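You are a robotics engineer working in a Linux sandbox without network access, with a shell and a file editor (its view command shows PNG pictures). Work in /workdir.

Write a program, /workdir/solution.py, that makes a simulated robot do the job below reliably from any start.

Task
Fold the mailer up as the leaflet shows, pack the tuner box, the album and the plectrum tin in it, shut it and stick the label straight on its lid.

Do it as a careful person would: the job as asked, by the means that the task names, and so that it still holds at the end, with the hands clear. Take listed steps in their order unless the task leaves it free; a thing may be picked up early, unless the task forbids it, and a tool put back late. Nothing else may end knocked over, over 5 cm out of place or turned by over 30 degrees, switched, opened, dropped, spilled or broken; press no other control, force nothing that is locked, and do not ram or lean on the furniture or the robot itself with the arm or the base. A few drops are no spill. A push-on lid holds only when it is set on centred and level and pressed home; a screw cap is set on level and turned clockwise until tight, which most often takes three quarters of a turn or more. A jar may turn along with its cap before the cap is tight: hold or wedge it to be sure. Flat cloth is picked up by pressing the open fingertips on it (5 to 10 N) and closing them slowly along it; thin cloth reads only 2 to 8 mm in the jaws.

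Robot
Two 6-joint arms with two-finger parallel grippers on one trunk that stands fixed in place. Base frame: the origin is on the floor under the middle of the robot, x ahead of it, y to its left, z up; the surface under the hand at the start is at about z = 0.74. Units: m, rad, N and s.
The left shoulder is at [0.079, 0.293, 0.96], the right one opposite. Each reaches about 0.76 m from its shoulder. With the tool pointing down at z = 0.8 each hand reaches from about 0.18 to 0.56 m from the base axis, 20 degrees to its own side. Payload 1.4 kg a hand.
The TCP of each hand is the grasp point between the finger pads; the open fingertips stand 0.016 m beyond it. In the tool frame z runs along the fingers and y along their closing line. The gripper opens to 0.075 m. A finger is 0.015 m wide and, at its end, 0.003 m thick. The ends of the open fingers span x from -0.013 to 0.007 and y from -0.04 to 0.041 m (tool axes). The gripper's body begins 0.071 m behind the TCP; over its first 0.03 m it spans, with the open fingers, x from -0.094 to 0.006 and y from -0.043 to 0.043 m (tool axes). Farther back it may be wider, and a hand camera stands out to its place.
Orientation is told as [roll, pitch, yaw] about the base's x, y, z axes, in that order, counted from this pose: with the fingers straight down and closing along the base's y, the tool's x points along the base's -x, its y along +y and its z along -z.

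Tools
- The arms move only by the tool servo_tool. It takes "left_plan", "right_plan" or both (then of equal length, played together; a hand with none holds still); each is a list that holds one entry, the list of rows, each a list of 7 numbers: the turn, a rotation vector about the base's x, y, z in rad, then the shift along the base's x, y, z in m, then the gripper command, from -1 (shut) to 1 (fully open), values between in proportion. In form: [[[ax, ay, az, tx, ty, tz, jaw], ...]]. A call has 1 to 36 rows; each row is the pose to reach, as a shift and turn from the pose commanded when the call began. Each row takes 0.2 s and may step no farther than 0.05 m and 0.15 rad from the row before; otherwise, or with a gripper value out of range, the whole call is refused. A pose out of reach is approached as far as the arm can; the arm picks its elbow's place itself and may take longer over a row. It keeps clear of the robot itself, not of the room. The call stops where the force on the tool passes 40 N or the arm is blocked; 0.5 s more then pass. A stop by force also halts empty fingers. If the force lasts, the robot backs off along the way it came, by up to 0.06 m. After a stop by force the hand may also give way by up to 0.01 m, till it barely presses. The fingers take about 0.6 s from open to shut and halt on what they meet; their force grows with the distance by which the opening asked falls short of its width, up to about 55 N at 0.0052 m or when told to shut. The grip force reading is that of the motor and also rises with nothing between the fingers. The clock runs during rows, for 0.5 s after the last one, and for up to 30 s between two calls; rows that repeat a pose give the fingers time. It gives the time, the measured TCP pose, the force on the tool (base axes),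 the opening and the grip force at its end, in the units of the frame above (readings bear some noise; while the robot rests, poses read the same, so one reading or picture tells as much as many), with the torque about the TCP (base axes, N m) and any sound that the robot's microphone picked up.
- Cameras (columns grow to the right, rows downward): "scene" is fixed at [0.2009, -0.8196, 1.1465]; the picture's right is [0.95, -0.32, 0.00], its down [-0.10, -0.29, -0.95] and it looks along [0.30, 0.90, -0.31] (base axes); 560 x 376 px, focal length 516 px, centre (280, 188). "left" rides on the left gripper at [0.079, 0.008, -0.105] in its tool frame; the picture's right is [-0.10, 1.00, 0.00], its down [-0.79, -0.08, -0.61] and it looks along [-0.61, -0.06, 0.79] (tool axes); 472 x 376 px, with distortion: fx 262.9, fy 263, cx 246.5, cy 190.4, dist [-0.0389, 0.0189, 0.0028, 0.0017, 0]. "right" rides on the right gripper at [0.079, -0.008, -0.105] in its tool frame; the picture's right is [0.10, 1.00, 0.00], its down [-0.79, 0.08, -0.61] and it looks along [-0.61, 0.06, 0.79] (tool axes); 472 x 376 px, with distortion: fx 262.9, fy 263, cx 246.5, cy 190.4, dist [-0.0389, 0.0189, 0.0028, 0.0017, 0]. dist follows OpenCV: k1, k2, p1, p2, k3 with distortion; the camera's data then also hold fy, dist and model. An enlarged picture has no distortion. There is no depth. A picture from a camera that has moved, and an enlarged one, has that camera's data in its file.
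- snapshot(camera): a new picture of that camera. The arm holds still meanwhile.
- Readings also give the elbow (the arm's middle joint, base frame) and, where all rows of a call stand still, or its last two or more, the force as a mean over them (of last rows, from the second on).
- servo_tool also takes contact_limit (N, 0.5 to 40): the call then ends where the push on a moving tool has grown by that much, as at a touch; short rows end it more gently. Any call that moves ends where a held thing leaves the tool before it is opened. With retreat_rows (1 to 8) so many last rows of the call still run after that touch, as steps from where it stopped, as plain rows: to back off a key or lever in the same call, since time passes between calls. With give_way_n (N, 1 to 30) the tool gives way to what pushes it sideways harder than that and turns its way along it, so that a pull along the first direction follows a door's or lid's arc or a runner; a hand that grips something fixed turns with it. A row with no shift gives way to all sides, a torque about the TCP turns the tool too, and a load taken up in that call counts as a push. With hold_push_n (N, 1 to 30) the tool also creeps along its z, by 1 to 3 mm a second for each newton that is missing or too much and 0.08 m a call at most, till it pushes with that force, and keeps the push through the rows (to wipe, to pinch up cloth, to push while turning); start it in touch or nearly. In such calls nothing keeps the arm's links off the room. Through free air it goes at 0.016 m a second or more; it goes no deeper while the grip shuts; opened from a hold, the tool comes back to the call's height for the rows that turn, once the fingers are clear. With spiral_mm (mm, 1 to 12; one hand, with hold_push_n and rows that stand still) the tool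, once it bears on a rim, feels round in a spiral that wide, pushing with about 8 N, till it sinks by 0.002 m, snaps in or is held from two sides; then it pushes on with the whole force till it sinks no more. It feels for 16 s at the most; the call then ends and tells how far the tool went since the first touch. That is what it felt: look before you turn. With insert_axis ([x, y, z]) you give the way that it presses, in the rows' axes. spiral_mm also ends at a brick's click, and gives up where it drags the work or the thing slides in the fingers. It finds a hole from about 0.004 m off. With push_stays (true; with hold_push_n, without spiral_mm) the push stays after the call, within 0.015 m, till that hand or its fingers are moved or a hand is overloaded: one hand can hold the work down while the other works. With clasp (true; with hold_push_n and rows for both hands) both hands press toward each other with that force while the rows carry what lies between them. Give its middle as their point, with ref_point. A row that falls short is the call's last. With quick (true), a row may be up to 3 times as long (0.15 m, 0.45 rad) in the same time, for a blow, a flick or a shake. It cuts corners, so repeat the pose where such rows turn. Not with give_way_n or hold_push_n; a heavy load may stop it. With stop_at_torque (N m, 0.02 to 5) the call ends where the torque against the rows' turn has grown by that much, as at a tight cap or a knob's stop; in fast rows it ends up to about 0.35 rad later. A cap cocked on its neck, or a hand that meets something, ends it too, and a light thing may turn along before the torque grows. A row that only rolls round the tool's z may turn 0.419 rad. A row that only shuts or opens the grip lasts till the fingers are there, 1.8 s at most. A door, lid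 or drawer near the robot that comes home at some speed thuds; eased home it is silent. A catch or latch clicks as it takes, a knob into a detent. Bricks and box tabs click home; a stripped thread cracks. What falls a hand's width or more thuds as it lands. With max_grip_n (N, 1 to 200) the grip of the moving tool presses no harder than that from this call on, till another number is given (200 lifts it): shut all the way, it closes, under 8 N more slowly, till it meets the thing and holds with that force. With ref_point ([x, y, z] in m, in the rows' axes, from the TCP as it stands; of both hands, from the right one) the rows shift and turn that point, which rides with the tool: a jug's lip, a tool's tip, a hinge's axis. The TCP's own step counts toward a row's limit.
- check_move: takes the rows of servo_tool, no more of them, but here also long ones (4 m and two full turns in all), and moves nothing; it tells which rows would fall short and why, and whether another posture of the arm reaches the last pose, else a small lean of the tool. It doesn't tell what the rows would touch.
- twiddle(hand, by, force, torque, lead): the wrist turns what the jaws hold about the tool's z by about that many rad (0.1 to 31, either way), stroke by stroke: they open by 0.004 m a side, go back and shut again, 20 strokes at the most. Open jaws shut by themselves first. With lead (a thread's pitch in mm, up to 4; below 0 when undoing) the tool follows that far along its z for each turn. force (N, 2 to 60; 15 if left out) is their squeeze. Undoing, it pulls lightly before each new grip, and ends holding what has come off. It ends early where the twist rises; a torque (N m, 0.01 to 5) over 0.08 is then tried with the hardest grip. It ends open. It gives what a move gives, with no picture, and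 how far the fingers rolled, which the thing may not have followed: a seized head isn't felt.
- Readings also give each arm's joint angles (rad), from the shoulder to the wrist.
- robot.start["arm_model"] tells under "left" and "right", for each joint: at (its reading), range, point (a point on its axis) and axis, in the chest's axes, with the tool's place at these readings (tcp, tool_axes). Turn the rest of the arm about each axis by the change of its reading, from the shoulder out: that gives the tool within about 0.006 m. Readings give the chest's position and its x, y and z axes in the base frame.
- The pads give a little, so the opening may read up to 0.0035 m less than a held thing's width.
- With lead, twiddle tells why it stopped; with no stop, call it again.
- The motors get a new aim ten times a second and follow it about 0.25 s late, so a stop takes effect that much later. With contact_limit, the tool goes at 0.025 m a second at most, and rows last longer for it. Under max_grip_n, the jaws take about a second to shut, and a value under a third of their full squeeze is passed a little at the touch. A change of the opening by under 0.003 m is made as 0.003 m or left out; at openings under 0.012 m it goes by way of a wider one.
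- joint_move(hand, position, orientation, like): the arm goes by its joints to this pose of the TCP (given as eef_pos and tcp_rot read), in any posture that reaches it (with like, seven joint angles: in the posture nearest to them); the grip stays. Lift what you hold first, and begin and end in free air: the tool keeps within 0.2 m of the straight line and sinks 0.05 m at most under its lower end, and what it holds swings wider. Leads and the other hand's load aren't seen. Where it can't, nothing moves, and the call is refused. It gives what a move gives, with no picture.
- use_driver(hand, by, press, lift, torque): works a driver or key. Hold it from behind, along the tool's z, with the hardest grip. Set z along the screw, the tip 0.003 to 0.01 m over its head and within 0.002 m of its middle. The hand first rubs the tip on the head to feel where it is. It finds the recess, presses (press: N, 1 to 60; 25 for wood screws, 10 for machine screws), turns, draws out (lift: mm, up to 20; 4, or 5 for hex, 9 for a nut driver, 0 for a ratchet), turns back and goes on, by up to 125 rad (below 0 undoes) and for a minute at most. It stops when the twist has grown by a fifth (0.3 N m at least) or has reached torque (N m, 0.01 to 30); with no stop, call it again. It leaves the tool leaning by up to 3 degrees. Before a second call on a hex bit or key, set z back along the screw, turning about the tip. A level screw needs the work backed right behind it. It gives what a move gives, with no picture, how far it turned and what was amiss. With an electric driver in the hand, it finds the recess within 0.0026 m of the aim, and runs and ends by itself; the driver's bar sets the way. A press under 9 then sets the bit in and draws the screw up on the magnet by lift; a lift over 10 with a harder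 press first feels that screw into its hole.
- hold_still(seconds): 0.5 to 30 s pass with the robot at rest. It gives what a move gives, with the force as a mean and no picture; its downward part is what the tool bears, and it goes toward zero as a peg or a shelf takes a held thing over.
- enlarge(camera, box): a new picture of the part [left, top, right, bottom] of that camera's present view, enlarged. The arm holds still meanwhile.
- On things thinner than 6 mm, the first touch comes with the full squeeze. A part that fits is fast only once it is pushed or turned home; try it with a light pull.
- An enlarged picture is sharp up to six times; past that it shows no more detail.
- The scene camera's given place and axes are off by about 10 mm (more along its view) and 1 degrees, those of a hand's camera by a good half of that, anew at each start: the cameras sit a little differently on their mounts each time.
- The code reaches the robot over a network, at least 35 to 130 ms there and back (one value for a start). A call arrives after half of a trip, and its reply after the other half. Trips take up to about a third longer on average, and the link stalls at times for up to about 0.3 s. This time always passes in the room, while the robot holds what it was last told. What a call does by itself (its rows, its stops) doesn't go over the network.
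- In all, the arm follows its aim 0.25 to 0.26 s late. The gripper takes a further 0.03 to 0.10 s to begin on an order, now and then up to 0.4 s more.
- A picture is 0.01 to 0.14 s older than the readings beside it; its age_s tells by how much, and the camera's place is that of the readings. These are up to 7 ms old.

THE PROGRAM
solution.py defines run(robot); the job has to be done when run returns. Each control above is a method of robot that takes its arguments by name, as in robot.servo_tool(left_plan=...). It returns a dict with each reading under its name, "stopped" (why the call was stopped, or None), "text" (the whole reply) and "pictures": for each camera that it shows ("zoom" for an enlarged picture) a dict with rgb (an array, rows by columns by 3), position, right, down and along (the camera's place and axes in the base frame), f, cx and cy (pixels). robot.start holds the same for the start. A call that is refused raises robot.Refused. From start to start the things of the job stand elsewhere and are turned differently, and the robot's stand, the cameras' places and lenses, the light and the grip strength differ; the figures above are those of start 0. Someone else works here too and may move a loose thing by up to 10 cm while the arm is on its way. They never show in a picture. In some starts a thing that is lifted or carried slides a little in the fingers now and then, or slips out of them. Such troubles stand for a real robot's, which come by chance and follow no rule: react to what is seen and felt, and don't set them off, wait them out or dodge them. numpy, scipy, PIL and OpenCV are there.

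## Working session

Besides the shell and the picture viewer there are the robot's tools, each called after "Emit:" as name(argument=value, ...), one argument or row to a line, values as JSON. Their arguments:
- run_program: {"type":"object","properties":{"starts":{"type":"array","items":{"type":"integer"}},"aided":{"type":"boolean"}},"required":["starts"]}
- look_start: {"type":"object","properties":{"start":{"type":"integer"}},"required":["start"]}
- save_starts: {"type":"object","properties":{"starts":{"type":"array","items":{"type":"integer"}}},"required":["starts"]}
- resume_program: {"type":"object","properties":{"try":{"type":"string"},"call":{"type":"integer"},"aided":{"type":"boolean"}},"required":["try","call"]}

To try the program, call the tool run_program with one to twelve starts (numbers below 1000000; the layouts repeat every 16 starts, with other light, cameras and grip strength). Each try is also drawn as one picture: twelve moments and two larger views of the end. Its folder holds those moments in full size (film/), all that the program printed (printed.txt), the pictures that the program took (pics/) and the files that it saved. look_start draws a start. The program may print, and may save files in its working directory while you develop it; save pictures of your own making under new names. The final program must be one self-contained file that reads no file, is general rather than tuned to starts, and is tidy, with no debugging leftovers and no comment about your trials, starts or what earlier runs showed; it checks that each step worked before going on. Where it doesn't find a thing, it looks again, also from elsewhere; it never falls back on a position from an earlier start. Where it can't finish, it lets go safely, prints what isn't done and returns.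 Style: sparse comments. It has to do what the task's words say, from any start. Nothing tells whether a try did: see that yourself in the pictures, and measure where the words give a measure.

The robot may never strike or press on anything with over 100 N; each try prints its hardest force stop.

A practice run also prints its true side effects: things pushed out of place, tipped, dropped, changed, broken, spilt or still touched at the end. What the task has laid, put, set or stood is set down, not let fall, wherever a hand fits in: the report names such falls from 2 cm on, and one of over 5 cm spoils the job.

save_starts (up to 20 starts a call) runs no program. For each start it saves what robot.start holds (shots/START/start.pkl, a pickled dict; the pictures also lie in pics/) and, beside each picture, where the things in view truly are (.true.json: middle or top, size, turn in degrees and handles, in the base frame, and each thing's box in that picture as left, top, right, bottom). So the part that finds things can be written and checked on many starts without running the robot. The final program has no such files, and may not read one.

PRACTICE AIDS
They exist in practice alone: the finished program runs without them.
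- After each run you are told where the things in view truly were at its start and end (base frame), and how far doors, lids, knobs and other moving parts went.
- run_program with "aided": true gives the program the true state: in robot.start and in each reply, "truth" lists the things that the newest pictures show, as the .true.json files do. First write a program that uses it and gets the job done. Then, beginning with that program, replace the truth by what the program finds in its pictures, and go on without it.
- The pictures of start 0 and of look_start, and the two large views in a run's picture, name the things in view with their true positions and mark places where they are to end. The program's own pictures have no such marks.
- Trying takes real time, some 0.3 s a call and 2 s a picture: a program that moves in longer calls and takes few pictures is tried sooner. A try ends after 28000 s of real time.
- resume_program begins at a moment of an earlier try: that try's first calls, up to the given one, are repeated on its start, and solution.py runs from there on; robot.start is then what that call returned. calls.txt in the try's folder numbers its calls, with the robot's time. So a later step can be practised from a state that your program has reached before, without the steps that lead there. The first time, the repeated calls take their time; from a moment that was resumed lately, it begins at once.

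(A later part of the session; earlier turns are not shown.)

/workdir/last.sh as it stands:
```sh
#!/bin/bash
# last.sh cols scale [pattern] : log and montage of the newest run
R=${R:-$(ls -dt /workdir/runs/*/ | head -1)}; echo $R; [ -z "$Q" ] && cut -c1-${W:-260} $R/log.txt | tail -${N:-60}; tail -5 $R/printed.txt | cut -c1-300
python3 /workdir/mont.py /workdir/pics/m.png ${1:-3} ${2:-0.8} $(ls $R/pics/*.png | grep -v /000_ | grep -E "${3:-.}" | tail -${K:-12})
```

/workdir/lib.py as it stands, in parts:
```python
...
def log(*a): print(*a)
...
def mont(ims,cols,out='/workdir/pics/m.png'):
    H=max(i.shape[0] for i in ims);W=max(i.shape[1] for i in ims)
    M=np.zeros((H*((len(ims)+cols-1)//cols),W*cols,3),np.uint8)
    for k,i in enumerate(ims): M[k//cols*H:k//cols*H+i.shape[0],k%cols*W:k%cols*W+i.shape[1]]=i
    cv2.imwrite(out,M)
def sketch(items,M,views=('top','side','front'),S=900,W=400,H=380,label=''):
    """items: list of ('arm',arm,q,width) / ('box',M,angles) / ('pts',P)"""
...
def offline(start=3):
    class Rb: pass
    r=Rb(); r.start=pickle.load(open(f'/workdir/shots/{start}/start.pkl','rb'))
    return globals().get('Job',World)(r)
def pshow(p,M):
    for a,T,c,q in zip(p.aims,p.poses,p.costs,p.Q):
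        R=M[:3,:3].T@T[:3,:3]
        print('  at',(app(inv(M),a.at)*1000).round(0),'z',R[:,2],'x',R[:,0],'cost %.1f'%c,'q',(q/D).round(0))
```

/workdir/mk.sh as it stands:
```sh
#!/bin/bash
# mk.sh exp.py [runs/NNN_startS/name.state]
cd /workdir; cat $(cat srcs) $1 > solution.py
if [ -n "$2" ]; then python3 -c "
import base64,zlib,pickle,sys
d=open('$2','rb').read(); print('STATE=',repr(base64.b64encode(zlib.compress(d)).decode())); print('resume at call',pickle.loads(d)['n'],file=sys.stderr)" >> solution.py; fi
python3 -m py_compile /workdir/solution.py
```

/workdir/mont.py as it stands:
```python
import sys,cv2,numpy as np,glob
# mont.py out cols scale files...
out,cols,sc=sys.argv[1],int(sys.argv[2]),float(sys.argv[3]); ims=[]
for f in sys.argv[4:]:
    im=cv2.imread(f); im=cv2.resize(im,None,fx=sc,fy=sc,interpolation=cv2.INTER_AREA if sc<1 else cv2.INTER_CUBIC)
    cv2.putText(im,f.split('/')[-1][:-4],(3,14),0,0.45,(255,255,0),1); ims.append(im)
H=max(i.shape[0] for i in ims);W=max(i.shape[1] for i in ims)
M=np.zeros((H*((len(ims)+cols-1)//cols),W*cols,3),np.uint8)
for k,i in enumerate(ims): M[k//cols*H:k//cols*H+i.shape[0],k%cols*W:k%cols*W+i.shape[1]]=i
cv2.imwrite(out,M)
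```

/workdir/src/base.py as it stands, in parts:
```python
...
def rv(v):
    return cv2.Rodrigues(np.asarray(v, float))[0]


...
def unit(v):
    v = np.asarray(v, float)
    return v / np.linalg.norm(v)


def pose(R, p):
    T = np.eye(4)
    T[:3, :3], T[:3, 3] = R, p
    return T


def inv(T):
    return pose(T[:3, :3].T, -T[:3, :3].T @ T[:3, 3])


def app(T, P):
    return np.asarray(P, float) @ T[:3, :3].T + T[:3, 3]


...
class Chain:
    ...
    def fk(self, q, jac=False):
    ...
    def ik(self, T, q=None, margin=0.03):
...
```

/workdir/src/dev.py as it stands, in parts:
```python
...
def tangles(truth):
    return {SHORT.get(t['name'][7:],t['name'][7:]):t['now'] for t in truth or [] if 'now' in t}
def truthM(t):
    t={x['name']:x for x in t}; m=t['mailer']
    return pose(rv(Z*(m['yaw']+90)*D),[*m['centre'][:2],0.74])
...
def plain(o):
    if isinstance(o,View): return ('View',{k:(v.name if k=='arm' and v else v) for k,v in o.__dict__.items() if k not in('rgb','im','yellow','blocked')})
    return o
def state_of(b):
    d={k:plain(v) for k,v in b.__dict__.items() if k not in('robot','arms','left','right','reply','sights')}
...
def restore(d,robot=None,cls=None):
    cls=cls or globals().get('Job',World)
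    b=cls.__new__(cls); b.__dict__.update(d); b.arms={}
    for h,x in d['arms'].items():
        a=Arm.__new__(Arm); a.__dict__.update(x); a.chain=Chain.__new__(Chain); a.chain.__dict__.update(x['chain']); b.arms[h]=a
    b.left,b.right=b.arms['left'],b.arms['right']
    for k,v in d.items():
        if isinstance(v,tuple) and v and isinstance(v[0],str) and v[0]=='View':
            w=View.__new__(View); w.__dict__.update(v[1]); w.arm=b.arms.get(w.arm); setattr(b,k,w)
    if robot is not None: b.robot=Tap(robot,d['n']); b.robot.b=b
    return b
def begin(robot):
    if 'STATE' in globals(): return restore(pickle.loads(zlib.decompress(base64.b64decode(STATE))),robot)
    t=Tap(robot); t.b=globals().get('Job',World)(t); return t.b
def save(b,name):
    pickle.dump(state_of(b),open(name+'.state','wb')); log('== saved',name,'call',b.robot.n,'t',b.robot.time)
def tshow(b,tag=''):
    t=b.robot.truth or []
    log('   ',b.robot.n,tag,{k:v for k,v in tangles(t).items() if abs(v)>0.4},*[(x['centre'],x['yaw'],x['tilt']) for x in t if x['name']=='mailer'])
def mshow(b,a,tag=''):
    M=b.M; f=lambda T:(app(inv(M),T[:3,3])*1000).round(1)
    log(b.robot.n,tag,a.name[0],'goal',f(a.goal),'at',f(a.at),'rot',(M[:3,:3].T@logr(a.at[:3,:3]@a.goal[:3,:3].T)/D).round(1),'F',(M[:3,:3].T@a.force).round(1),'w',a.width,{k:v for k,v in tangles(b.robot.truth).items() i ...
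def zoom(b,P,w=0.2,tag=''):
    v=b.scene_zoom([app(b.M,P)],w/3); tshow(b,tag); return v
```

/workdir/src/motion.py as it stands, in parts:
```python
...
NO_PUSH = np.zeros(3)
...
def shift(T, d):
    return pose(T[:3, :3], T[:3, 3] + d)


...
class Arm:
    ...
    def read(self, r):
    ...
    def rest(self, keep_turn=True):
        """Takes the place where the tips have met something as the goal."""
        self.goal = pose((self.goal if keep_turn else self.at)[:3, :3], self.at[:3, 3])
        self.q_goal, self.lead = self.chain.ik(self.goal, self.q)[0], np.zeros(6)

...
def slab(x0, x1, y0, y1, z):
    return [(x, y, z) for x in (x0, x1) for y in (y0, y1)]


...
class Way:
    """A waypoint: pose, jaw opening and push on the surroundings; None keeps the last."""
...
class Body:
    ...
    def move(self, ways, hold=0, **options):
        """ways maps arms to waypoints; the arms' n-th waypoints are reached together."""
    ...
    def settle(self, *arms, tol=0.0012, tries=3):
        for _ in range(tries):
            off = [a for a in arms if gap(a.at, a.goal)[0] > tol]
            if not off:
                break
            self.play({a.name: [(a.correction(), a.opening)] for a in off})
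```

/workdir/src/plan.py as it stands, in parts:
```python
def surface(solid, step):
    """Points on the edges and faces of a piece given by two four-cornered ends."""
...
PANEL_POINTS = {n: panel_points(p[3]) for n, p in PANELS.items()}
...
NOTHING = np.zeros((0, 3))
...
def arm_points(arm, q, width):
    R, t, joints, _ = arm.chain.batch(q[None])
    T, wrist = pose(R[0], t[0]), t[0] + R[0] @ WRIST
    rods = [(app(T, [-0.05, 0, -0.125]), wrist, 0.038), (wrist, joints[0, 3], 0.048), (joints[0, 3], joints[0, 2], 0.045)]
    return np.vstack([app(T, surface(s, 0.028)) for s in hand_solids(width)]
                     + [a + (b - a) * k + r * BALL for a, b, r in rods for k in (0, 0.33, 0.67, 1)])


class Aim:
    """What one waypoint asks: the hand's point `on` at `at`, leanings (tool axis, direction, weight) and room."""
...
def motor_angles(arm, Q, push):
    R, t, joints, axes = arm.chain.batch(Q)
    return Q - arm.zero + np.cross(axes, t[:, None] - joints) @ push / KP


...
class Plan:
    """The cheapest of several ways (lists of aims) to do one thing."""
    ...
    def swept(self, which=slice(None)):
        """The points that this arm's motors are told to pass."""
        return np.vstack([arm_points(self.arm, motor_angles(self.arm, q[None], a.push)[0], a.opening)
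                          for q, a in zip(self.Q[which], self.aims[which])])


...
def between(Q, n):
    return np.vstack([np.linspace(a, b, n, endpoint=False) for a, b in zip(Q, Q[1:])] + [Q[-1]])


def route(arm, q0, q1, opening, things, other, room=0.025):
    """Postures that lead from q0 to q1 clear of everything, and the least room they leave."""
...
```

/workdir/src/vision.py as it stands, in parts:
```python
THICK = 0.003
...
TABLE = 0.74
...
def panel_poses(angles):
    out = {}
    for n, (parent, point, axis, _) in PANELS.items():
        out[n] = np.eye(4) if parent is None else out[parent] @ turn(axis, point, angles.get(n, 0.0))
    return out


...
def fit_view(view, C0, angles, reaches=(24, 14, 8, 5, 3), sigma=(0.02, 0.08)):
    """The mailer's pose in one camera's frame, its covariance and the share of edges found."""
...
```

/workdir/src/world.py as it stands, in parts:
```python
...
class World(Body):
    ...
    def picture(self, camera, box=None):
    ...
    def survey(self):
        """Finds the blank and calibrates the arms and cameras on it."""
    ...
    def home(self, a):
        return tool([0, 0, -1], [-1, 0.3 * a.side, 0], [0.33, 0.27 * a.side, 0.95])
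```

```bash
cd /workdir && cat > src/job.py <<'E'


UP = np.array([0, 0, 0.02])
HOLD = 20.0  # N with which a hand holds the mailer down


def ramp(x, xs, ys):
    return float(np.interp(x, xs, ys))


class Hands(World):
    """Planned moves among the things on the table."""

    def __init__(self, robot):
        super().__init__(robot)
        self.fixed = NOTHING  # points of the label feeder
        self.items = {}

    def other(self, arm):
        return self.right if arm is self.left else self.left

    def spot(self, u, v, z=0.0):
        return app(self.M, [u, v, z])

    def way(self, u, v, z=0.0):
        return self.M[:3, :3] @ unit([u, v, z])

    def frame(self, name, **angles):
        return self.M @ panel_poses({**self.angles, **angles})[name]

    def things(self, **angles):
        poses = panel_poses({**self.angles, **angles})
        card = [app(self.M @ poses[n], P) for n, P in PANEL_POINTS.items()]
        P = np.vstack(card + [self.fixed] + [item.points() for item in self.items.values()])
        return P[P[:, 2] > TABLE + 0.005]

    def occupied(self, arm):
        """The points that an arm's motors are told to take up."""
        return arm_points(arm, motor_angles(arm, arm.q_goal[None], arm.push)[0], arm.opening)

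    def travel(self, arm, q, opening=None):
        """Goes to a posture through free air."""
        opening = arm.opening if opening is None else opening
        Q, room = route(arm, arm.q_goal, q, max(opening, arm.opening), self.things(), self.occupied(self.other(arm)))
        log('   travel', arm.name, len(Q), round(room, 3))
        return self.move({arm: [Way(arm.chain.fk(q), opening, NO_PUSH, 0.035) for q in between(Q, 2)[1:]]})

    def park(self, *arms):
        for a in arms:
            self.travel(a, a.chain.ik(self.home(a), a.chain.q0)[0])

    def land(self, arm, T):
        """Comes down from just above T until the tips rest on what lies there."""
        self.move({arm: Way(shift(T, 0.008 * Z), speed=0.015)})
        self.settle(arm)
        self.move({arm: Way(shift(T, -0.004 * Z), speed=0.003)})
        arm.rest()

    def lift_off(self, arm, T):
        self.move({arm: Way(push=NO_PUSH)})
        arm.rest()
        self.move({arm: Way(T, speed=0.02)})

    def plan_hold(self, arm, spots, things, other, lean):
        """Where and how a hand can press the mailer down, clear of the other hand's work."""
        choices = []
        for p in spots:
            down = Aim(self.spot(*p, THICK), leans=[(Z, lean, 2)], push=-HOLD * Z, things=things, other=other)
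            above = Aim(down.at + 0.03 * Z - 0.02 * lean, leans=down.leans, things=self.things(), touch=False, room=0.01)
            choices.append([above, down])
        return Plan(arm, choices, smooth=8)

    def hold(self, plan):
        arm = plan.arm
        self.travel(arm, plan.Q[0], 0.0)
        self.land(arm, plan.poses[1])
        self.move({arm: Way(push=-HOLD * Z)})

    def work(self, arm, ways, **options):
        """Moves one hand while the other leans against its push."""
        push, brace = arm.push, []
        for w in ways:
            push = push if w.push is None else np.asarray(w.push, float)
            brace.append(Way(push=-HOLD * Z - 0.75 * push * [1, 1, 0]))
        return self.move({arm: ways, self.other(arm): brace}, **options)


class Job(Hands):
    def hook_aims(self, hinge, panel, edge, out, keys, opening, s, other=NOTHING):
        """Aims for one finger that takes a flap by its edge and swings it about a hinge.

        A key is (angle, how far the tip is in from the edge, push toward the hinge, push along the arc)."""
        on = [0, s * opening / 2, 0]
        o = self.way(*out)
        face = (Y * s, unit(o - 0.14 * Z))
        start = app(self.frame(panel), [*edge, 0])
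        aims = [Aim(start + 0.005 * o + 0.04 * Z, on, [(*face, 15), (Z, -Z, 2)], opening, things=self.things(), other=other, touch=False),
                Aim(start + 0.005 * o, on, [(*face, 25), (Z, -Z, 2)], opening, -10 * Z, self.things(), other)]
        for angle, depth, radial, along in keys:
            T = self.frame(panel, **{hinge: angle * D})
            inward = -T[:3, :3] @ unit([*out, 0])
            aims.append(Aim(app(T, [*edge, 0]) + depth * inward, on, [(*face, ramp(angle, [20, 70], [20, 4])), (Z, -Z, 2)], opening,
                            radial * inward + along * T[:3, 2], self.things(**{hinge: angle * D}), other))
        return aims
E
echo "src/base.py src/motion.py src/vision.py src/plan.py src/world.py src/job.py src/dev.py" > srcs
cat > t.py <<'E'
exec(open('lib.py').read())
b=offline(); L,R=b.left,b.right
b.M=M=pose(np.eye(3),[0.355,-0.02,TABLE])
keys=[(a,ramp(a,[45,80],[0,0.02]),ramp(a,[30,70],[6,0]),1.8) for a in (0,10,20,35,50,65,80,100,120,140)]
t=time.time()
p=Plan(L,[b.hook_aims('back','wing_l',(0.245,0.115),(0.9,0.43),keys,0.045,s) for s in (1,-1)],smooth=5); print(time.time()-t,p.choice,p.cost); pshow(p,M)
th=np.vstack([b.things(back=a*D) for a in (100,120,140)]); t=time.time()
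for sp in [(-0.04,-0.085),(-0.02,-0.085),(-0.04,-0.05),(0,-0.085),(0,-0.14)]:
    h=b.plan_hold(R,[sp],th,p.swept(),b.way(0.3,0.7,-1)); print(time.time()-t,h.cost); pshow(h,M)
h=b.plan_hold(R,[(-0.04,-0.085)],th,p.swept(),b.way(0.3,0.7,-1))
ims=[]
for k in (1,6,9,11):
    ims+=sketch([('box',M,{'back':keys[max(k-2,0)][0]*D}),('arm',L,p.Q[k],0.045),('arm',R,h.Q[1],0)],M,S=650,label=str(k))
mont(ims,3)
E
python3 t.py
```

```text
1.8443012237548828 0 70.13741242101295
  at [250. 117.  40.] z [ 0.11 -0.48 -0.87] x [-0.44  0.76 -0.48] cost 1.1 q [ 17.  75.  27.  62.  65. -42.]
  at [250. 117.   0.] z [ 0.09 -0.47 -0.88] x [-0.44  0.77 -0.46] cost 1.0 q [ 17.  80.  26.  59.  65. -42.]
  at [245. 115.   0.] z [ 0.08 -0.45 -0.89] x [-0.44  0.78 -0.44] cost 0.9 q [ 18.  80.  26.  60.  66. -42.]
  at [243. 115.  31.] z [ 0.09 -0.45 -0.89] x [-0.44  0.78 -0.44] cost 0.9 q [ 18.  77.  26.  64.  66. -42.]
  at [235. 115.  61.] z [ 0.08 -0.44 -0.89] x [-0.44  0.79 -0.43] cost 0.9 q [ 18.  72.  27.  67.  67. -42.]
  at [214. 115. 103.] z [ 0.06 -0.42 -0.91] x [-0.45  0.8  -0.4 ] cost 0.7 q [ 19.  66.  31.  71.  68. -41.]
  at [181. 114. 135.] z [ 0.01 -0.41 -0.91] x [-0.47  0.8  -0.37] cost 1.0 q [ 20.  58.  38.  74.  68. -39.]
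  at [139. 110. 153.] z [-0.09 -0.51 -0.86] x [-0.61  0.7  -0.36] cost 4.0 q [ 19.  52.  47.  76.  59. -33.]
  at [ 96. 106. 159.] z [-0.13 -0.38 -0.91] x [-0.41  0.86 -0.3 ] cost 1.1 q [ 25.  42.  60.  75.  66. -42.]
  at [ 40. 106. 160.] z [-0.17 -0.2  -0.96] x [-0.06  0.98 -0.2 ] cost 6.0 q [ 33.  32.  76.  73.  75. -55.]
  at [-12. 106. 141.] z [-0.41 -0.35 -0.84] x [-0.7   0.72  0.04] cost 17.0 q [ 28.  40.  73.  80.  60. -21.]
  at [-55. 106. 106.] z [-0.47 -0.16 -0.87] x [-0.55  0.83  0.14] cost 9.9 q [ 35.  40.  82.  76.  67. -23.]
0.5383486747741699 132.46742253001244
  at [-45. -96.  49.] z [ 0.04  0.6  -0.8 ] x [-0.13  0.8   0.59] cost 0.2 q [  9.  22. 143.   5.  54.  95.]
  at [-40. -85.   3.] z [ 0.01  0.52 -0.85] x [-0.14  0.85  0.52] cost 128.5 q [ 13.  32. 139.  -0.  60.  98.]
1.1383073329925537 132.25607322956267
  at [-25. -96.  49.] z [ 0.18  0.59 -0.79] x [-0.15  0.81  0.57] cost 0.0 q [ 10.  21. 147.  -7.  57. 100.]
  at [-20. -85.   3.] z [ 0.13  0.51 -0.85] x [-0.15  0.86  0.49] cost 128.2 q [ 14.  32. 142. -10.  62. 101.]
1.5871522426605225 193.73896246354002
  at [-45. -61.  49.] z [ 0.01  0.49 -0.87] x [ 0.27 -0.84 -0.47] cost 0.3 q [ 35.  14. 134.  13.  67. -67.]
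  at [-40. -50.   3.] z [ 0.01  0.59 -0.8 ] x [ 0.2  -0.79 -0.58] cost 183.8 q [ 32.  24. 138.  -4.  60. -63.]
2.07122802734375 152.7445692802717
  at [ -5. -96.  49.] z [-0.13  0.56 -0.82] x [-0.31  0.76  0.57] cost 0.6 q [  8.  35. 118.  31.  55.  77.]
  at [  0. -85.   3.] z [-0.16  0.51 -0.85] x [-0.32  0.79  0.53] cost 149.6 q [ 11.  43. 114.  26.  58.  79.]
2.6331353187561035 3.535995544340826
  at [  -5. -151.   49.] z [ 0.28  0.66 -0.7 ] x [-0.88  0.47  0.09] cost 0.1 q [ -2.  24. 140.  -3.  48.  35.]
  at [   0. -140.    3.] z [ 0.23  0.61 -0.76] x [-0.9   0.43  0.07] cost 0.0 q [  2.  34. 136.  -7.  53.  35.]
```

View /workdir/pics/m.png

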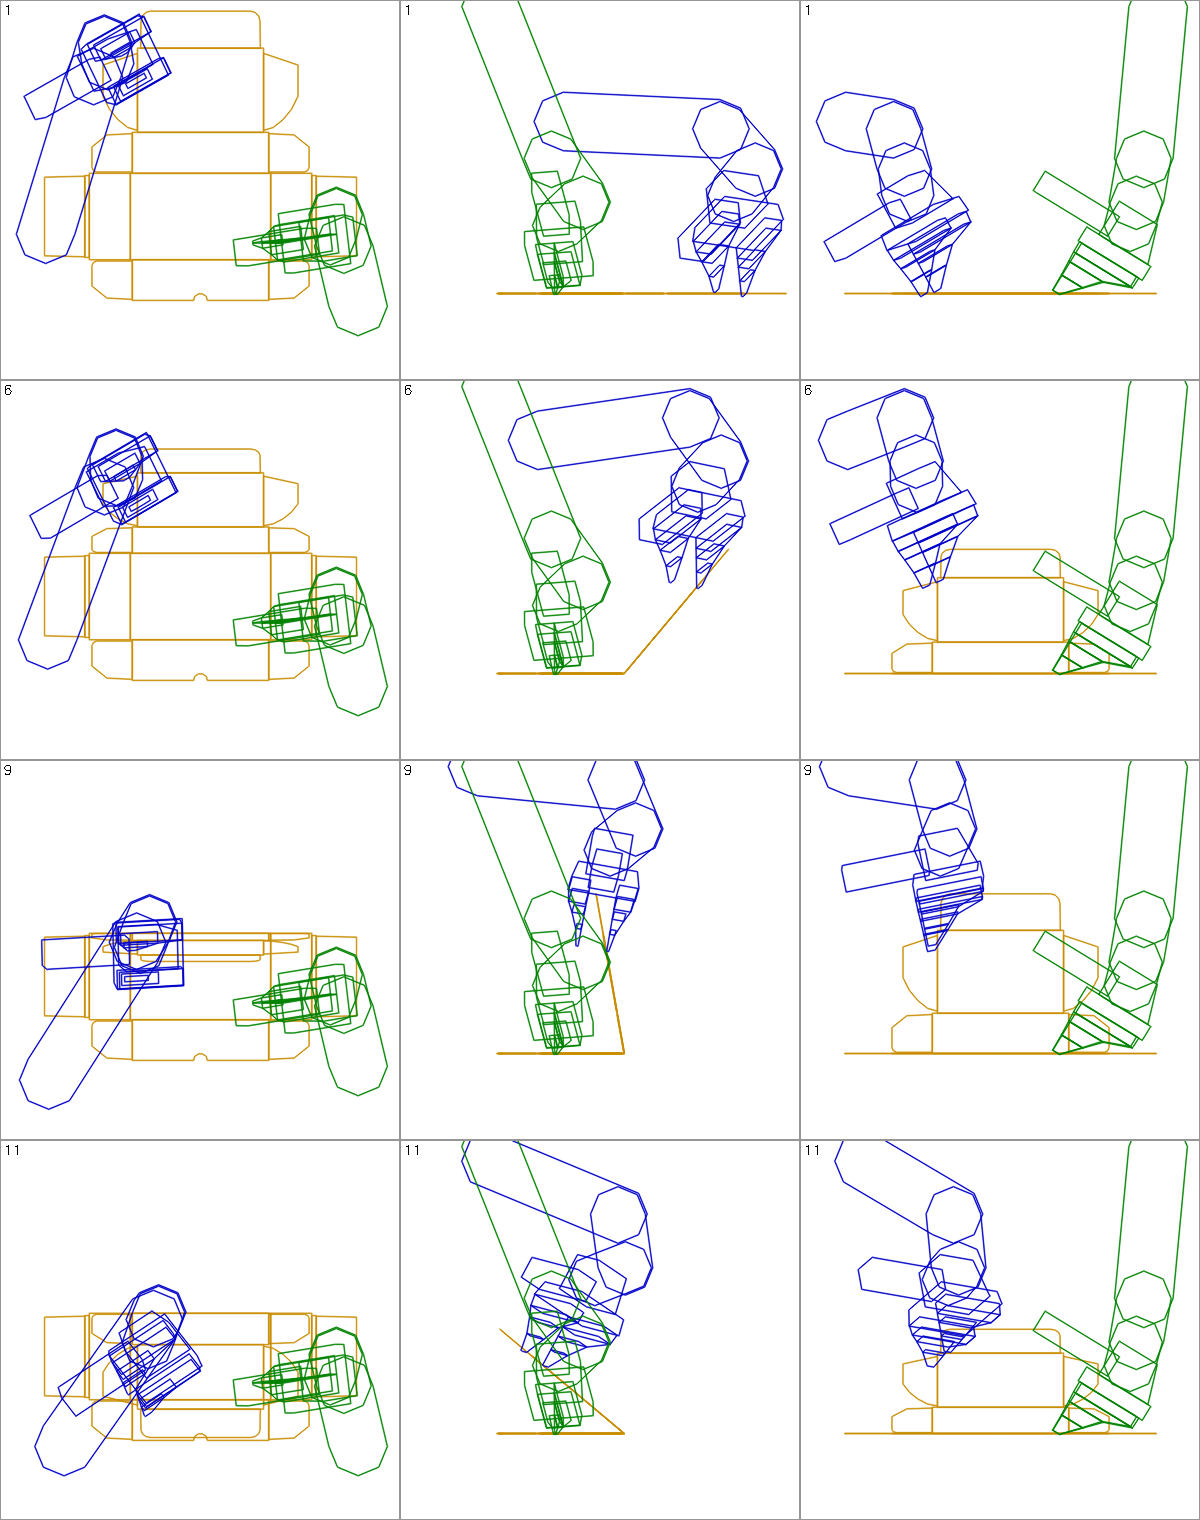

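```bash
cd /workdir && python3 - <<'E'
s=open('src/job.py').read()
i=s.index('class Job(Hands):')
s=s[:i]+'''    def sight(self, arm):
        """Corrects the mailer's place, as this arm sees it."""
        view = self.picture(arm.name)
        C, cov, share = fit_view(view, inv(view.T) @ self.M, self.angles, (10, 6, 3))
        near = app(inv(self.M), arm.at[:3, 3]) * [1, 1, 0]
        e = app(view.T @ C, near) - app(self.M, near)
        log('   sight', arm.name, round(share, 2), (e * 1000).round(1))
        return e if share > 0.3 else 0 * e

    def engage(self, plan, down=10.0):
        """Lands a finger beside an edge and slides it in until it bears on the edge."""
        arm = plan.arm
        self.travel(arm, plan.Q[0], plan.aims[0].opening)
        self.settle(arm, tol=0.002, tries=2)
        e = self.sight(arm)
        self.land(arm, shift(plan.poses[1], e))
        inward = unit(plan.aims[2].at - plan.aims[1].at)
        radial = plan.aims[2].push @ inward
        self.work(arm, [Way(push=-down * Z), Way(shift(arm.goal, 0.005 * inward), push=(down + radial) * 0.7 * inward - down * Z, speed=0.003)])
        arm.rest()
        self.work(arm, [Way(push=radial * inward - 2 * Z)])
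        return arm.at[:3, 3] - plan.poses[2][:3, 3]

    def follow(self, plan, keys, e=0.0, speed=0.008, loaded=True):
        return self.work(plan.arm, [Way(shift(plan.poses[k], e), plan.aims[k].opening, plan.aims[k].push * loaded, speed) for k in keys])


class Job(Hands):
    def hook_aims(self, hinge, panel, edge, out, keys, opening, s, other=NOTHING):
        """Aims for one finger that takes a flap by its edge and swings it about a hinge.

        A key is (angle, the tip's place on the flap, push in the flap's own axes, lean of the fingers)."""
        on = [0, s * opening / 2, 0]
        o = self.way(*out)
        face = (Y * s, unit(o - 0.14 * Z))
        start, lean = app(self.frame(panel), [*edge, 0]), (Z, keys[0][3], 3)
        aims = [Aim(start + 0.005 * o + 0.03 * Z, on, [(*face, 15), lean], opening, things=self.things(), other=other, touch=False),
                Aim(start + 0.005 * o, on, [(*face, 25), lean], opening, -10 * Z, self.things(), other)]
        for angle, place, push, lean in keys:
            T = self.frame(panel, **{hinge: angle * D})
            aims.append(Aim(app(T, [*place, 0]), on, [(*face, ramp(angle, [20, 70], [20, 3])), (Z, lean, 5)], opening,
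                            T[:3, :3] @ push, self.things(**{hinge: angle * D}), other))
        return aims

    def back_plan(self):
        angles = (0, 5, 12, 22, 35, 50, 65, 80, 95, 110, 125, 140, 150)
        keys = [(a, (ramp(a, [45, 80], [0.245, 0.222]), ramp(a, [45, 80], [0.115, 0.122])),
                 np.r_[np.multiply([-0.87, -0.5], ramp(a, [30, 70], [6, 0])), ramp(a, [0, 5], [0.5, 1.9])],
                 self.way(0, -ramp(a, [10, 60], [0.4, 1.3]), -1)) for a in angles]
        return angles, Plan(self.left, [self.hook_aims("back", "wing_l", (0.245, 0.115), (0.95, 0.32), keys, 0.045, 1)], smooth=5)
'''
open('src/job.py','w').write(s)
E
cat > t.py <<'E'
exec(open('lib.py').read())
b=offline(); L,R=b.left,b.right
b.M=M=pose(np.eye(3),[0.36,-0.01,TABLE])
t=time.time()
A,p=b.back_plan(); print(time.time()-t,p.choice,p.cost); pshow(p,M)
th=np.vstack([b.things(back=a*D) for a in (80,)]); t=time.time()
h=b.plan_hold(R,[(0,-0.07),(-0.02,-0.06)],th,p.swept(slice(0,10)),b.way(0.2,0.5,-1)); print(h.cost); pshow(h,M)
th=np.vstack([b.things(back=a*D) for a in (100,120,140,150)]); t=time.time()
h=b.plan_hold(R,[(-0.02,-0.15)],th,p.swept(),b.way(0.2,0.6,-1)); print(h.cost); pshow(h,M)
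ims=[]
for k in (8,11,14):
    ims+=sketch([('box',M,{'back':A[max(k-2,0)]*D}),('arm',L,p.Q[k],0.045),('arm',R,h.Q[1],0)],M,S=650,H=330,label=str(k))
mont(ims,3)
t=time.time(); Q,r=route(L,L.q,p.Q[0],0.075,b.things(),b.occupied(R)); print(time.time()-t,len(Q),r)
E
python3 t.py
```

```text
1.381356954574585 0 22.82322455392456
  at [250. 117.  30.] z [ 0.08 -0.56 -0.83] x [-0.34  0.77 -0.55] cost 0.5 q [ 14.  75.  30.  60.  59. -51.]
  at [250. 117.   0.] z [ 0.07 -0.55 -0.83] x [-0.34  0.77 -0.54] cost 0.5 q [ 14.  78.  31.  57.  59. -51.]
  at [245. 115.   0.] z [ 0.07 -0.53 -0.85] x [-0.34  0.79 -0.52] cost 1.0 q [ 15.  77.  33.  57.  60. -51.]
  at [244. 115.  16.] z [ 0.07 -0.55 -0.83] x [-0.34  0.77 -0.54] cost 1.4 q [ 15.  74.  36.  56.  59. -50.]
  at [241. 115.  37.] z [ 0.09 -0.57 -0.82] x [-0.33  0.76 -0.56] cost 1.2 q [ 14.  69.  42.  54.  58. -50.]
  at [233. 115.  67.] z [ 0.1  -0.61 -0.79] x [-0.33  0.73 -0.6 ] cost 0.5 q [ 14.  62.  50.  52.  55. -50.]
  at [214. 115. 103.] z [ 0.1  -0.65 -0.75] x [-0.32  0.69 -0.65] cost 0.3 q [ 13.  52.  61.  49.  52. -49.]
  at [180. 116. 135.] z [ 0.09 -0.71 -0.7 ] x [-0.32  0.65 -0.69] cost 0.4 q [ 12.  42.  73.  46.  48. -49.]
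  at [138. 119. 151.] z [ 0.06 -0.75 -0.66] x [-0.33  0.61 -0.72] cost 0.4 q [ 12.  33.  85.  44.  44. -50.]
  at [ 95. 122. 154.] z [ 0.02 -0.78 -0.63] x [-0.34  0.59 -0.74] cost 0.5 q [ 11.  25.  97.  42.  41. -51.]
  at [ 54. 122. 157.] z [ 0.02 -0.78 -0.63] x [-0.33  0.59 -0.74] cost 0.2 q [ 13.  17. 108.  38.  41. -50.]
  at [ 15. 122. 148.] z [-0.   -0.78 -0.63] x [-0.34  0.59 -0.73] cost 0.3 q [ 14.  11. 118.  35.  41. -49.]
  at [-21. 122. 130.] z [-0.03 -0.77 -0.63] x [-0.34  0.6  -0.72] cost 0.4 q [ 16.   7. 127.  30.  41. -48.]
  at [-52. 122. 103.] z [-0.07 -0.76 -0.64] x [-0.35  0.62 -0.7 ] cost 0.6 q [ 18.   7. 134.  25.  42. -47.]
  at [-67. 122.  81.] z [-0.1  -0.75 -0.66] x [-0.36  0.64 -0.68] cost 0.9 q [ 19.   8. 138.  21.  42. -47.]
2.8309018755805817
  at [ -4. -79.  51.] z [ 0.01  0.36 -0.93] x [ 0.06 -0.93 -0.36] cost 0.2 q [ 33.  25. 116.  27.  73. -59.]
  at [  0. -70.   3.] z [-0.02  0.34 -0.94] x [ 0.08 -0.94 -0.34] cost 0.2 q [ 34.  34. 114.  22.  73. -60.]
3.27826306552835
  at [ -23. -160.   50.] z [-0.01  0.64 -0.77] x [-1.   -0.02 -0.01] cost 0.2 q [  3.  29. 122.  27.  50.   2.]
  at [ -20. -150.    3.] z [-0.04  0.6  -0.8 ] x [-1.   -0.08 -0.01] cost 0.2 q [  6.  38. 119.  21.  53.   1.]
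0.11764836311340332 13 0.13566222236553804
```

```bash
cd /workdir && python3 - <<'E'
s=open('src/job.py').read()
s=s.replace('''class Hands(World):''','''class Block:
    """A box-shaped thing; T is the middle of its underside."""

    def __init__(self, T, size):
        self.T, self.size = T, np.array(size)

    def corners(self):
        a, b, h = self.size / [2, 2, 1]
        return app(self.T, slab(-a, a, -b, b, 0) + slab(-a, a, -b, b, h))

    def points(self):
        return surface(self.corners(), 0.015)


class Hands(World):''')
open('src/job.py','w').write(s)
s=open('src/dev.py').read()
s=s.replace("    return o\n","    if isinstance(o,dict) and any(isinstance(v,Block) for v in o.values()): return ('Blocks',{k:v.__dict__ for k,v in o.items()})\n    return o\n")
s=s.replace("    if robot is not None: b.robot","        if isinstance(v,tuple) and v and isinstance(v[0],str) and v[0]=='Blocks': setattr(b,k,{n:Block(**x) for n,x in v[1].items()})\n    if robot is not None: b.robot")
s+='''
def gauge(b,truth=None):
    """ties truth to the robot's frame"""
    b.G=b.M@inv(truthM(truth or b.robot.truth)); cheat(b,b.robot.start.get('truth') or []); cheat(b)
def cheat(b,truth=None):
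    truth=b.robot.truth if truth is None else truth
    for t in truth:
        T=b.G@pose(rv(Z*t.get('yaw',0)*D),[*t.get('centre',[0,0])[:2],TABLE])
        if t['name']=='mailer': b.M=b.G@truthM(truth)
        if t['name'] in('tuner box','album','plectrum tin'): b.items[t['name']]=Block(T,t['size'])
        if t['name']=='label' and not len(b.fixed):
            if (T[0,1]<0): T=T@pose(rv(Z*np.pi),[0,0,0])
            b.fixed=np.vstack([Block(T@pose(np.eye(3),[0,0.026,0]),[0.12,0.118,0.075]).points(),Block(T@pose(np.eye(3),[0,0,0.073]),[0.076,0.114,0.002]).points()]); b.label=T
    b.angles.update({k:v*D for k,v in tangles(truth).items()})
def peek(b,P=(0,0,0.05),w=0.5,tag=''):
    zoom(b,P,w,tag); cheat(b)
'''
open('src/dev.py','w').write(s)
E
cat > exp/e16.py <<'E'
def run(robot):
    b=begin(robot); L,R=b.left,b.right
    b.survey(); gauge(b); save(b,'survey'); log(b.M, b.misfit)
    A,p=b.back_plan(); log(p.cost)
    h=b.plan_hold(R,[(0,-0.07)],b.things(back=80*D),p.swept(slice(0,10)),b.way(0.2,0.5,-1)); log(h.cost)
    b.hold(h); mshow(b,R,'hold')
    e=b.engage(p); mshow(b,L,'engaged'); log(e); peek(b,(0.15,0.05,0.05))
    for k in range(3,10):
        b.follow(p,[k],e*ramp(A[k-2],[20,60],[1,0])); mshow(b,L,A[k-2]); tshow(b)
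        if k in(5,7,9): peek(b,(0.15,0.05,0.1))
    save(b,'up')
    b.follow(p,[8,7,6],loaded=False); peek(b,(0.15,0.05,0.1))
    b.lift_off(R,h.poses[0])
    h=b.plan_hold(R,[(-0.02,-0.15)],np.vstack([b.things(back=a*D) for a in (110,130,150)]),p.swept(),b.way(0.2,0.6,-1)); log(h.cost)
    b.hold(h); mshow(b,R,'hold')
    for k in range(7,15):
        b.follow(p,[k],speed=0.012); mshow(b,L,A[k-2]); tshow(b)
        if k in(11,14): peek(b,(0.05,0.05,0.1))
    b.robot.hold_still(seconds=10)
    b.follow(p,range(13,7,-1),loaded=False,speed=0.015); peek(b,(0.05,0.05,0.1))
    save(b,'back')
E
./mk.sh exp/e16.py
```

```text
(no output)
```

Emit:
run_program(
  starts=[3],
  aided=true,
)

```text
start 3: the program ran to its end; ended at 144 s after 85 calls; force stops 0; side effects: ml box right side is still touched; picture: runs/023_start3/film.png
truly, at the start (base frame, m): mailer middle [0.364, -0.008, 0.741], turned -90.0 degrees; tuner box middle [0.432, 0.293, 0.749], turned 22.0 degrees; mailer inside top [0.368, -0.008, 0.743], turned -90.0 degrees; album middle [0.573, 0.24, 0.748], turned 86.0 degrees; plectrum tin middle [0.256, 0.31, 0.748], turned -111.0 degrees; label middle [0.484, -0.266, 0.815], turned -97.0 degrees; mailer front wall middle [0.266, -0.007, 0.741], turned to 0.0 degrees (shut 90.0, open 0.0); mailer right front ear middle [0.266, -0.142, 0.741], turned to -0.0 degrees (shut 90.0, open 0.0); mailer left inner wall middle [0.365, 0.201, 0.741], turned to 0.0 degrees (shut 90.0, open 0.0); mailer right outer wall middle [0.362, -0.148, 0.741], turned to 0.0 degrees (shut 90.0, open 0.0); mailer left wall top middle [0.365, 0.167, 0.741], turned to 0.0 degrees (shut 90.0, open 0.0); mailer right wall top middle [0.362, -0.183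, 0.741], turned to 0.0 degrees (shut 90.0, open 0.0); mailer left outer wall middle [0.365, 0.132, 0.741], turned to 0.0 degrees (shut 90.0, open 0.0); mailer left front ear middle [0.268, 0.128, 0.741], turned to -0.0 degrees (shut 90.0, open 0.0); mailer right inner wall middle [0.362, -0.217, 0.741], turned to 0.0 degrees (shut 90.0, open 0.0); mailer back wall middle [0.462, -0.009, 0.741], turned to -0.0 degrees (shut 90.0, open 0.0)
truly, at the end (base frame, m): mailer middle [0.363, -0.008, 0.742], turned -90.0 degrees; tuner box middle [0.432, 0.293, 0.749], turned 22.0 degrees; mailer inside top [0.367, -0.008, 0.743], turned -90.0 degrees; album middle [0.573, 0.24, 0.748], turned 86.0 degrees; plectrum tin middle [0.256, 0.31, 0.748], turned -111.0 degrees; label middle [0.484, -0.266, 0.815], turned -97.0 degrees; mailer right wall top middle [0.363, -0.182, 0.741], turned to 0.7 degrees (shut 90.0, open 0.0); mailer right outer wall middle [0.363, -0.148, 0.741], turned to -0.1 degrees (shut 90.0, open 0.0); mailer right inner wall middle [0.363, -0.217, 0.742], turned to -0.0 degrees (shut 90.0, open 0.0); mailer right front ear middle [0.266, -0.142, 0.742], turned to 0.1 degrees (shut 90.0, open 0.0); mailer right back ear middle [0.46, -0.142, 0.745], turned to 0.0 degrees (shut 90.0, open 0.0); mailer left back ear middle [0.459, 0.127, 0.745], turned to -0.0 degrees (shut 90.0, open 0.0); mailer front wall middle [0.265, -0.008, 0.742], turned to 0.0 degrees (shut 90.0, open 0.0); mailer left lid wing middle [0.558, 0.113, 0.754], turned to 0.1 degrees (shut 90.0, open 0.0); mailer back wall middle [0.461, -0.007, 0.745], turned to 6.0 degrees (shut 90.0, open 0.0); label feeder middle [0.51, -0.269, 0.777], turned -97.0 degrees
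truly, parts that move: mailer front wall turns from 90 (shut) to 0 (open) degrees: 0 at the start, 0 to 0 on the way, 0 at the end; mailer right front ear turns from 90 (shut) to 0 (open) degrees: -0 at the start, -0 to 0.1 on the way, 0.1 at the end; mailer left inner wall turns from 90 (shut) to 0 (open) degrees: 0 at the start, 0 to 0 on the way, -0 at the end; mailer right outer wall turns from 90 (shut) to 0 (open) degrees: 0 at the start, -0.1 to 0.1 on the way, -0.1 at the end; mailer left wall top turns from 90 (shut) to 0 (open) degrees: 0 at the start, 0 to 0 on the way, -0 at the end; mailer right wall top turns from 90 (shut) to 0 (open) degrees: 0 at the start, 0 to 0.7 on the way, 0.7 at the end; mailer left outer wall turns from 90 (shut) to 0 (open) degrees: 0 at the start, 0 to 0 on the way, 0 at the end; mailer left front ear turns from 90 (shut) to 0 (open) degrees: -0 at the start, -0 to -0 on the way, 0 at the end
```

```bash
cd /workdir && K=9 ./last.sh 3 0.8 zoom
```

```text
/workdir/runs/023_start3/
== saved survey call 31 t 49.5
[[ 0.99991899  0.01272817  0.          0.34919612]
 [-0.01272817  0.99991899  0.         -0.00734456]
 [ 0.          0.          1.          0.74045068]
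 [ 0.          0.          0.          1.        ]] 0.5136594445478606
21.236247091550908
2.978810207553808
   travel right 10 0.062
38 hold r goal [ -0.7 -69.4   4.2] at [ -3.5 -70.8   1.6] rot [-0.2  0.5  0.4] F [ 0.6  0.9 14.1] w 0.0 {}
   travel left 13 0.054
   sight left 0.63 [ 5.2  1.4 -0.6]
49 engaged l goal [207.  110.1 -22.8] at [216.  108.4  -8.6] rot [-0.4 -1.3 -0.1] F [8.3 2.5 8.3] w 0.0454 {}
[-0.00786496  0.0006867  -0.01148261]
    50  {} ([0.363, -0.008, 0.741], -90.0, 0)
51 5 l goal [216.5 108.4   7.1] at [219.9 107.   21.4] rot [-0.4 -1.   0. ] F [2.7 3.  0.8] w 0.0454 {'wing_l': 2.4, 'back': 5.0, 'lid': 3.9}
    51  {'wing_l': 2.4, 'back': 5.0, 'lid': 3.9} ([0.363, -0.008, 0.741], -90.0, 0)
52 12 l goal [213.4 108.4  28.5] at [218.6 107.3  23. ] rot [ 0.2 -0.9  0. ] F [ 9.5  1.9 -0.5] w 0.0457 {'wing_l': 2.4, 'back': 5.0, 'lid': 4.0}
    52  {'wing_l': 2.4, 'back': 5.0, 'lid': 4.0} ([0.363, -0.008, 0.741], -90.0, 0)
53 22 l goal [204.9 108.4  59. ] at [210.3 107.9  54. ] rot [ 0.3 -1.  -0.3] F [10.1  1.4 -0.4] w 0.0457 {'wing_l': 5.2, 'back': 11.1, 'lid': 10.2}
    53  {'wing_l': 5.2, 'back': 11.1, 'lid': 10.2} ([0.363, -0.008, 0.741], -90.0, 0)
    54  {'wing_l': 5.2, 'back': 11.1, 'lid': 10.2} ([0.363, -0.008, 0.741], -90.0, 0)
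55 35 l goal [188.5 108.4  98.7] at [193.5 108.9  89.7] rot [ 0.8 -0.6  0.3] F [ 7.9  2.8 -0.2] w 0.0454 {'wing_l': 8.3, 'back': 20.7, 'lid': 14.3}
    55  {'wing_l': 8.3, 'back': 20.7, 'lid': 14.3} ([0.363, -0.008, 0.741], -90.0, 0)
56 50 l goal [158.1 109.7 135.6] at [144.3 102.8 125.5] rot [-1.3  4.4 -0.6] F [ 3.7 -0.5 -0.9] w 0.045 {'back': 6.0, 'lid': -1.2}
    56  {'back': 6.0, 'lid': -1.2} ([0.363, -0.008, 0.741], -90.0, 0)
    57  {'back': 6.0, 'lid': -1.2} ([0.363, -0.008, 0.741], -90.0, 0)
58 65 l goal [117.5 113.2 155.5] at [104.3 108.4 150.6] rot [-0.5  3.6 -0.9] F [3.1 0.4 0.8] w 0.045 {'back': 6.0}
    58  {'back': 6.0} ([0.363, -0.008, 0.741], -90.0, 0)
59 80 l goal [ 74.9 116.8 159.9] at [ 62.2 113.1 156.2] rot [-0.5  3.1 -0.6] F [ 2.7 -0.2 -0.1] w 0.045 {'back': 6.0}
    59  {'back': 6.0} ([0.363, -0.008, 0.741], -90.0, 0)
    60  {'back': 6.0} ([0.363, -0.008, 0.741], -90.0, 0)
== saved up call 60 t 92.4
    62  {'back': 6.0, 'lid': -1.2} ([0.363, -0.008, 0.741], -90.0, 0)
5.171450307447673
   travel right 13 0.012
72 hold r goal [ -22.  -149.7    5.4] at [ -22.8 -151.3    2.1] rot [-0.4  0.3  0.4] F [ 2.4  0.2 17.8] w 0.0 {'top_r': 0.5, 'lid': -1.2}
73 50 l goal [160.  109.6 138.5] at [136.5 102.7 126.8] rot [-1.   6.1 -0.5] F [ 3.2 -0.6 -0.1] w 0.045 {'top_r': 0.6, 'lid': -1.2, 'back': 6.0}
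    73  {'top_r': 0.6, 'lid': -1.2, 'back': 6.0} ([0.363, -0.008, 0.742], -90.0, 0)
74 65 l goal [117.5 113.2 155.5] at [101.3 109.  150. ] rot [-0.6  3.8 -0.4] F [ 2.2 -1.1  0.6] w 0.045 {'top_r': 0.6, 'back': 6.0}
    74  {'top_r': 0.6, 'back': 6.0} ([0.363, -0.008, 0.742], -90.0, 0)
75 80 l goal [ 74.9 116.8 159.9] at [ 61.6 113.  155.9] rot [-0.3  3.2 -0.5] F [3.3 0.6 0. ] w 0.045 {'top_r': 0.6, 'back': 6.0}
    75  {'top_r': 0.6, 'back': 6.0} ([0.363, -0.008, 0.742], -90.0, 0)
76 95 l goal [ 34.2 117.  162.1] at [ 20.5 117.7 158.9] rot [-0.2  3.6  0.2] F [ 2.2  1.  -0.1] w 0.045 {'top_r': 0.6}
    76  {'top_r': 0.6} ([0.363, -0.008, 0.742], -90.0, 0)
77 110 l goal [ -5.5 117.3 154. ] at [-19.  116.7 151.8] rot [-0.2  4.   0.1] F [2.3 0.8 0.2] w 0.045 {'top_r': 0.6}
    77  {'top_r': 0.6} ([0.363, -0.008, 0.742], -90.0, 0)
    78  {'top_r': 0.6} ([0.363, -0.008, 0.742], -90.0, 0)
79 125 l goal [-41.6 117.6 136.1] at [-55.4 117.7 132.6] rot [-0.2  3.7 -0. ] F [ 2.3  0.6 -0.2] w 0.045 {'top_r': 0.6}
    79  {'top_r': 0.6} ([0.363, -0.008, 0.742], -90.0, 0)
80 140 l goal [-71.6 118.  109.7] at [-83.1 122.9 103.7] rot [1.4 2.7 0.5] F [ 2.3  1.  -0.2] w 0.045 {'top_r': 0.6}
    80  {'top_r': 0.6} ([0.363, -0.008, 0.742], -90.0, 0)
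81 150 l goal [-87.3 118.3  88. ] at [-98.6 124.8  81.4] rot [2.  3.6 0.8] F [-0.3  0.9  0.6] w 0.045 {'top_r': 0.6}
    81  {'top_r': 0.6} ([0.363, -0.008, 0.742], -90.0, 0)
    82  {'top_r': 0.6} ([0.363, -0.008, 0.742], -90.0, 0)
    85  {'top_r': 0.7, 'back': 6.0} ([0.363, -0.008, 0.742], -90.0, 0)
== saved back call 85 t 143.9
```

View /workdir/pics/m.png

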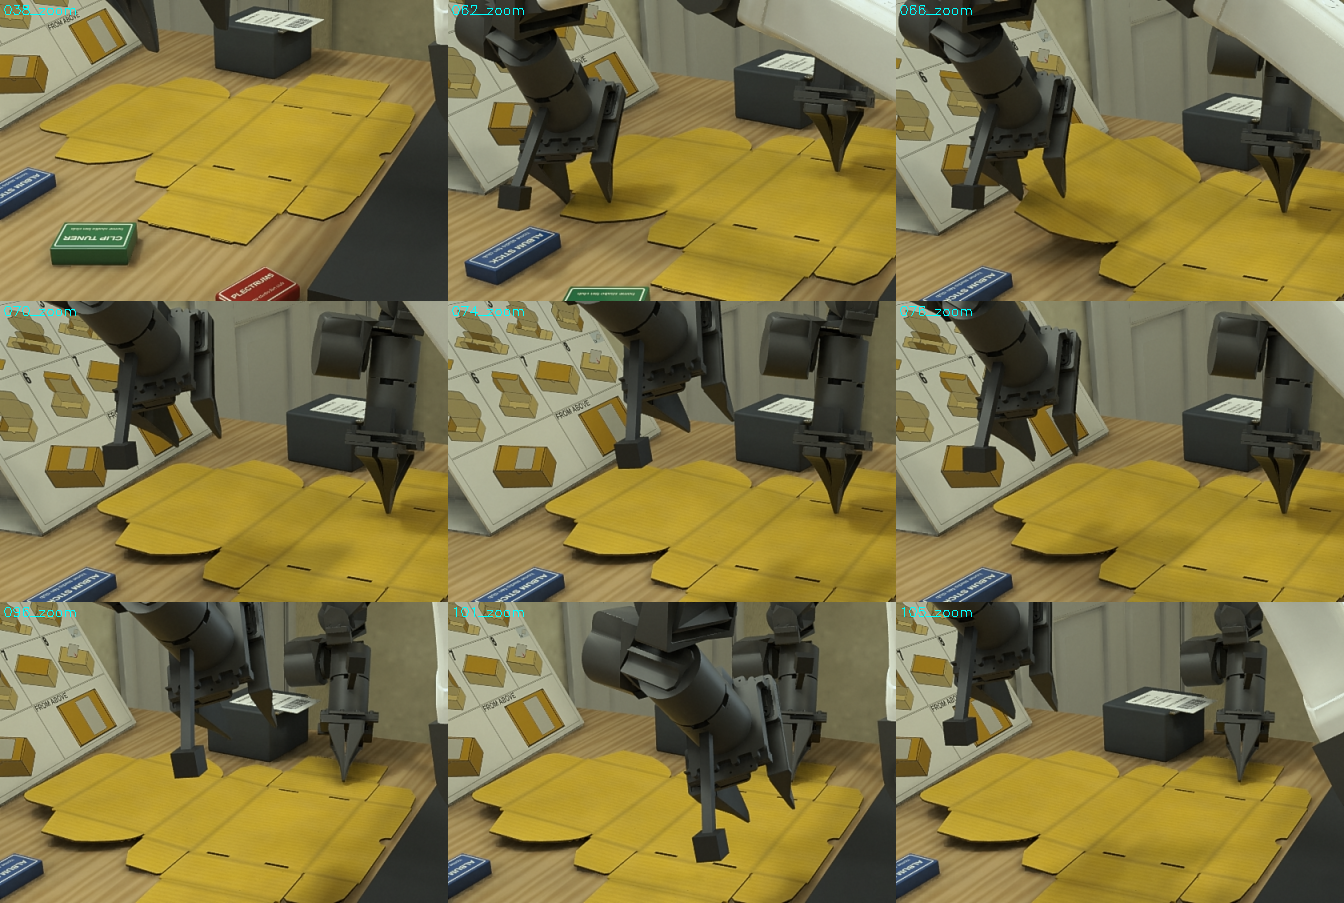

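```bash
cd /workdir && ls runs/023_start3; sed -n 36,52p runs/023_start3/calls.txt | cut -c1-400
```

```text
back.state
calls.txt
film
film.png
log.txt
pics
printed.txt
shot0001.pkl
shot0004.pkl
shot0007.pkl
shot0010.pkl
shot0012.pkl
shot0014.pkl
shot0016.pkl
shot0018.pkl
shot0021.pkl
shot0023.pkl
shot0025.pkl
shot0027.pkl
shot0029.pkl
shot0031.pkl
shot0042.pkl
shot0050.pkl
shot0054.pkl
shot0057.pkl
shot0060.pkl
shot0062.pkl
shot0078.pkl
shot0082.pkl
shot0085.pkl
solution.py
survey.state
up.state
36 60.4 s servo_tool
37 61.8 s servo_tool
38 63.9 s servo_tool
39 69.4 s servo_tool
40 70.3 s servo_tool
41 71.1 s servo_tool
42 71.2 s snapshot
43 72.3 s servo_tool
44 73.4 s servo_tool
45 74.2 s servo_tool
46 75.3 s servo_tool
47 76.9 s servo_tool
48 79.1 s servo_tool
49 80.7 s servo_tool
50 80.8 s enlarge
51 82.2 s servo_tool
52 83.5 s servo_tool
```

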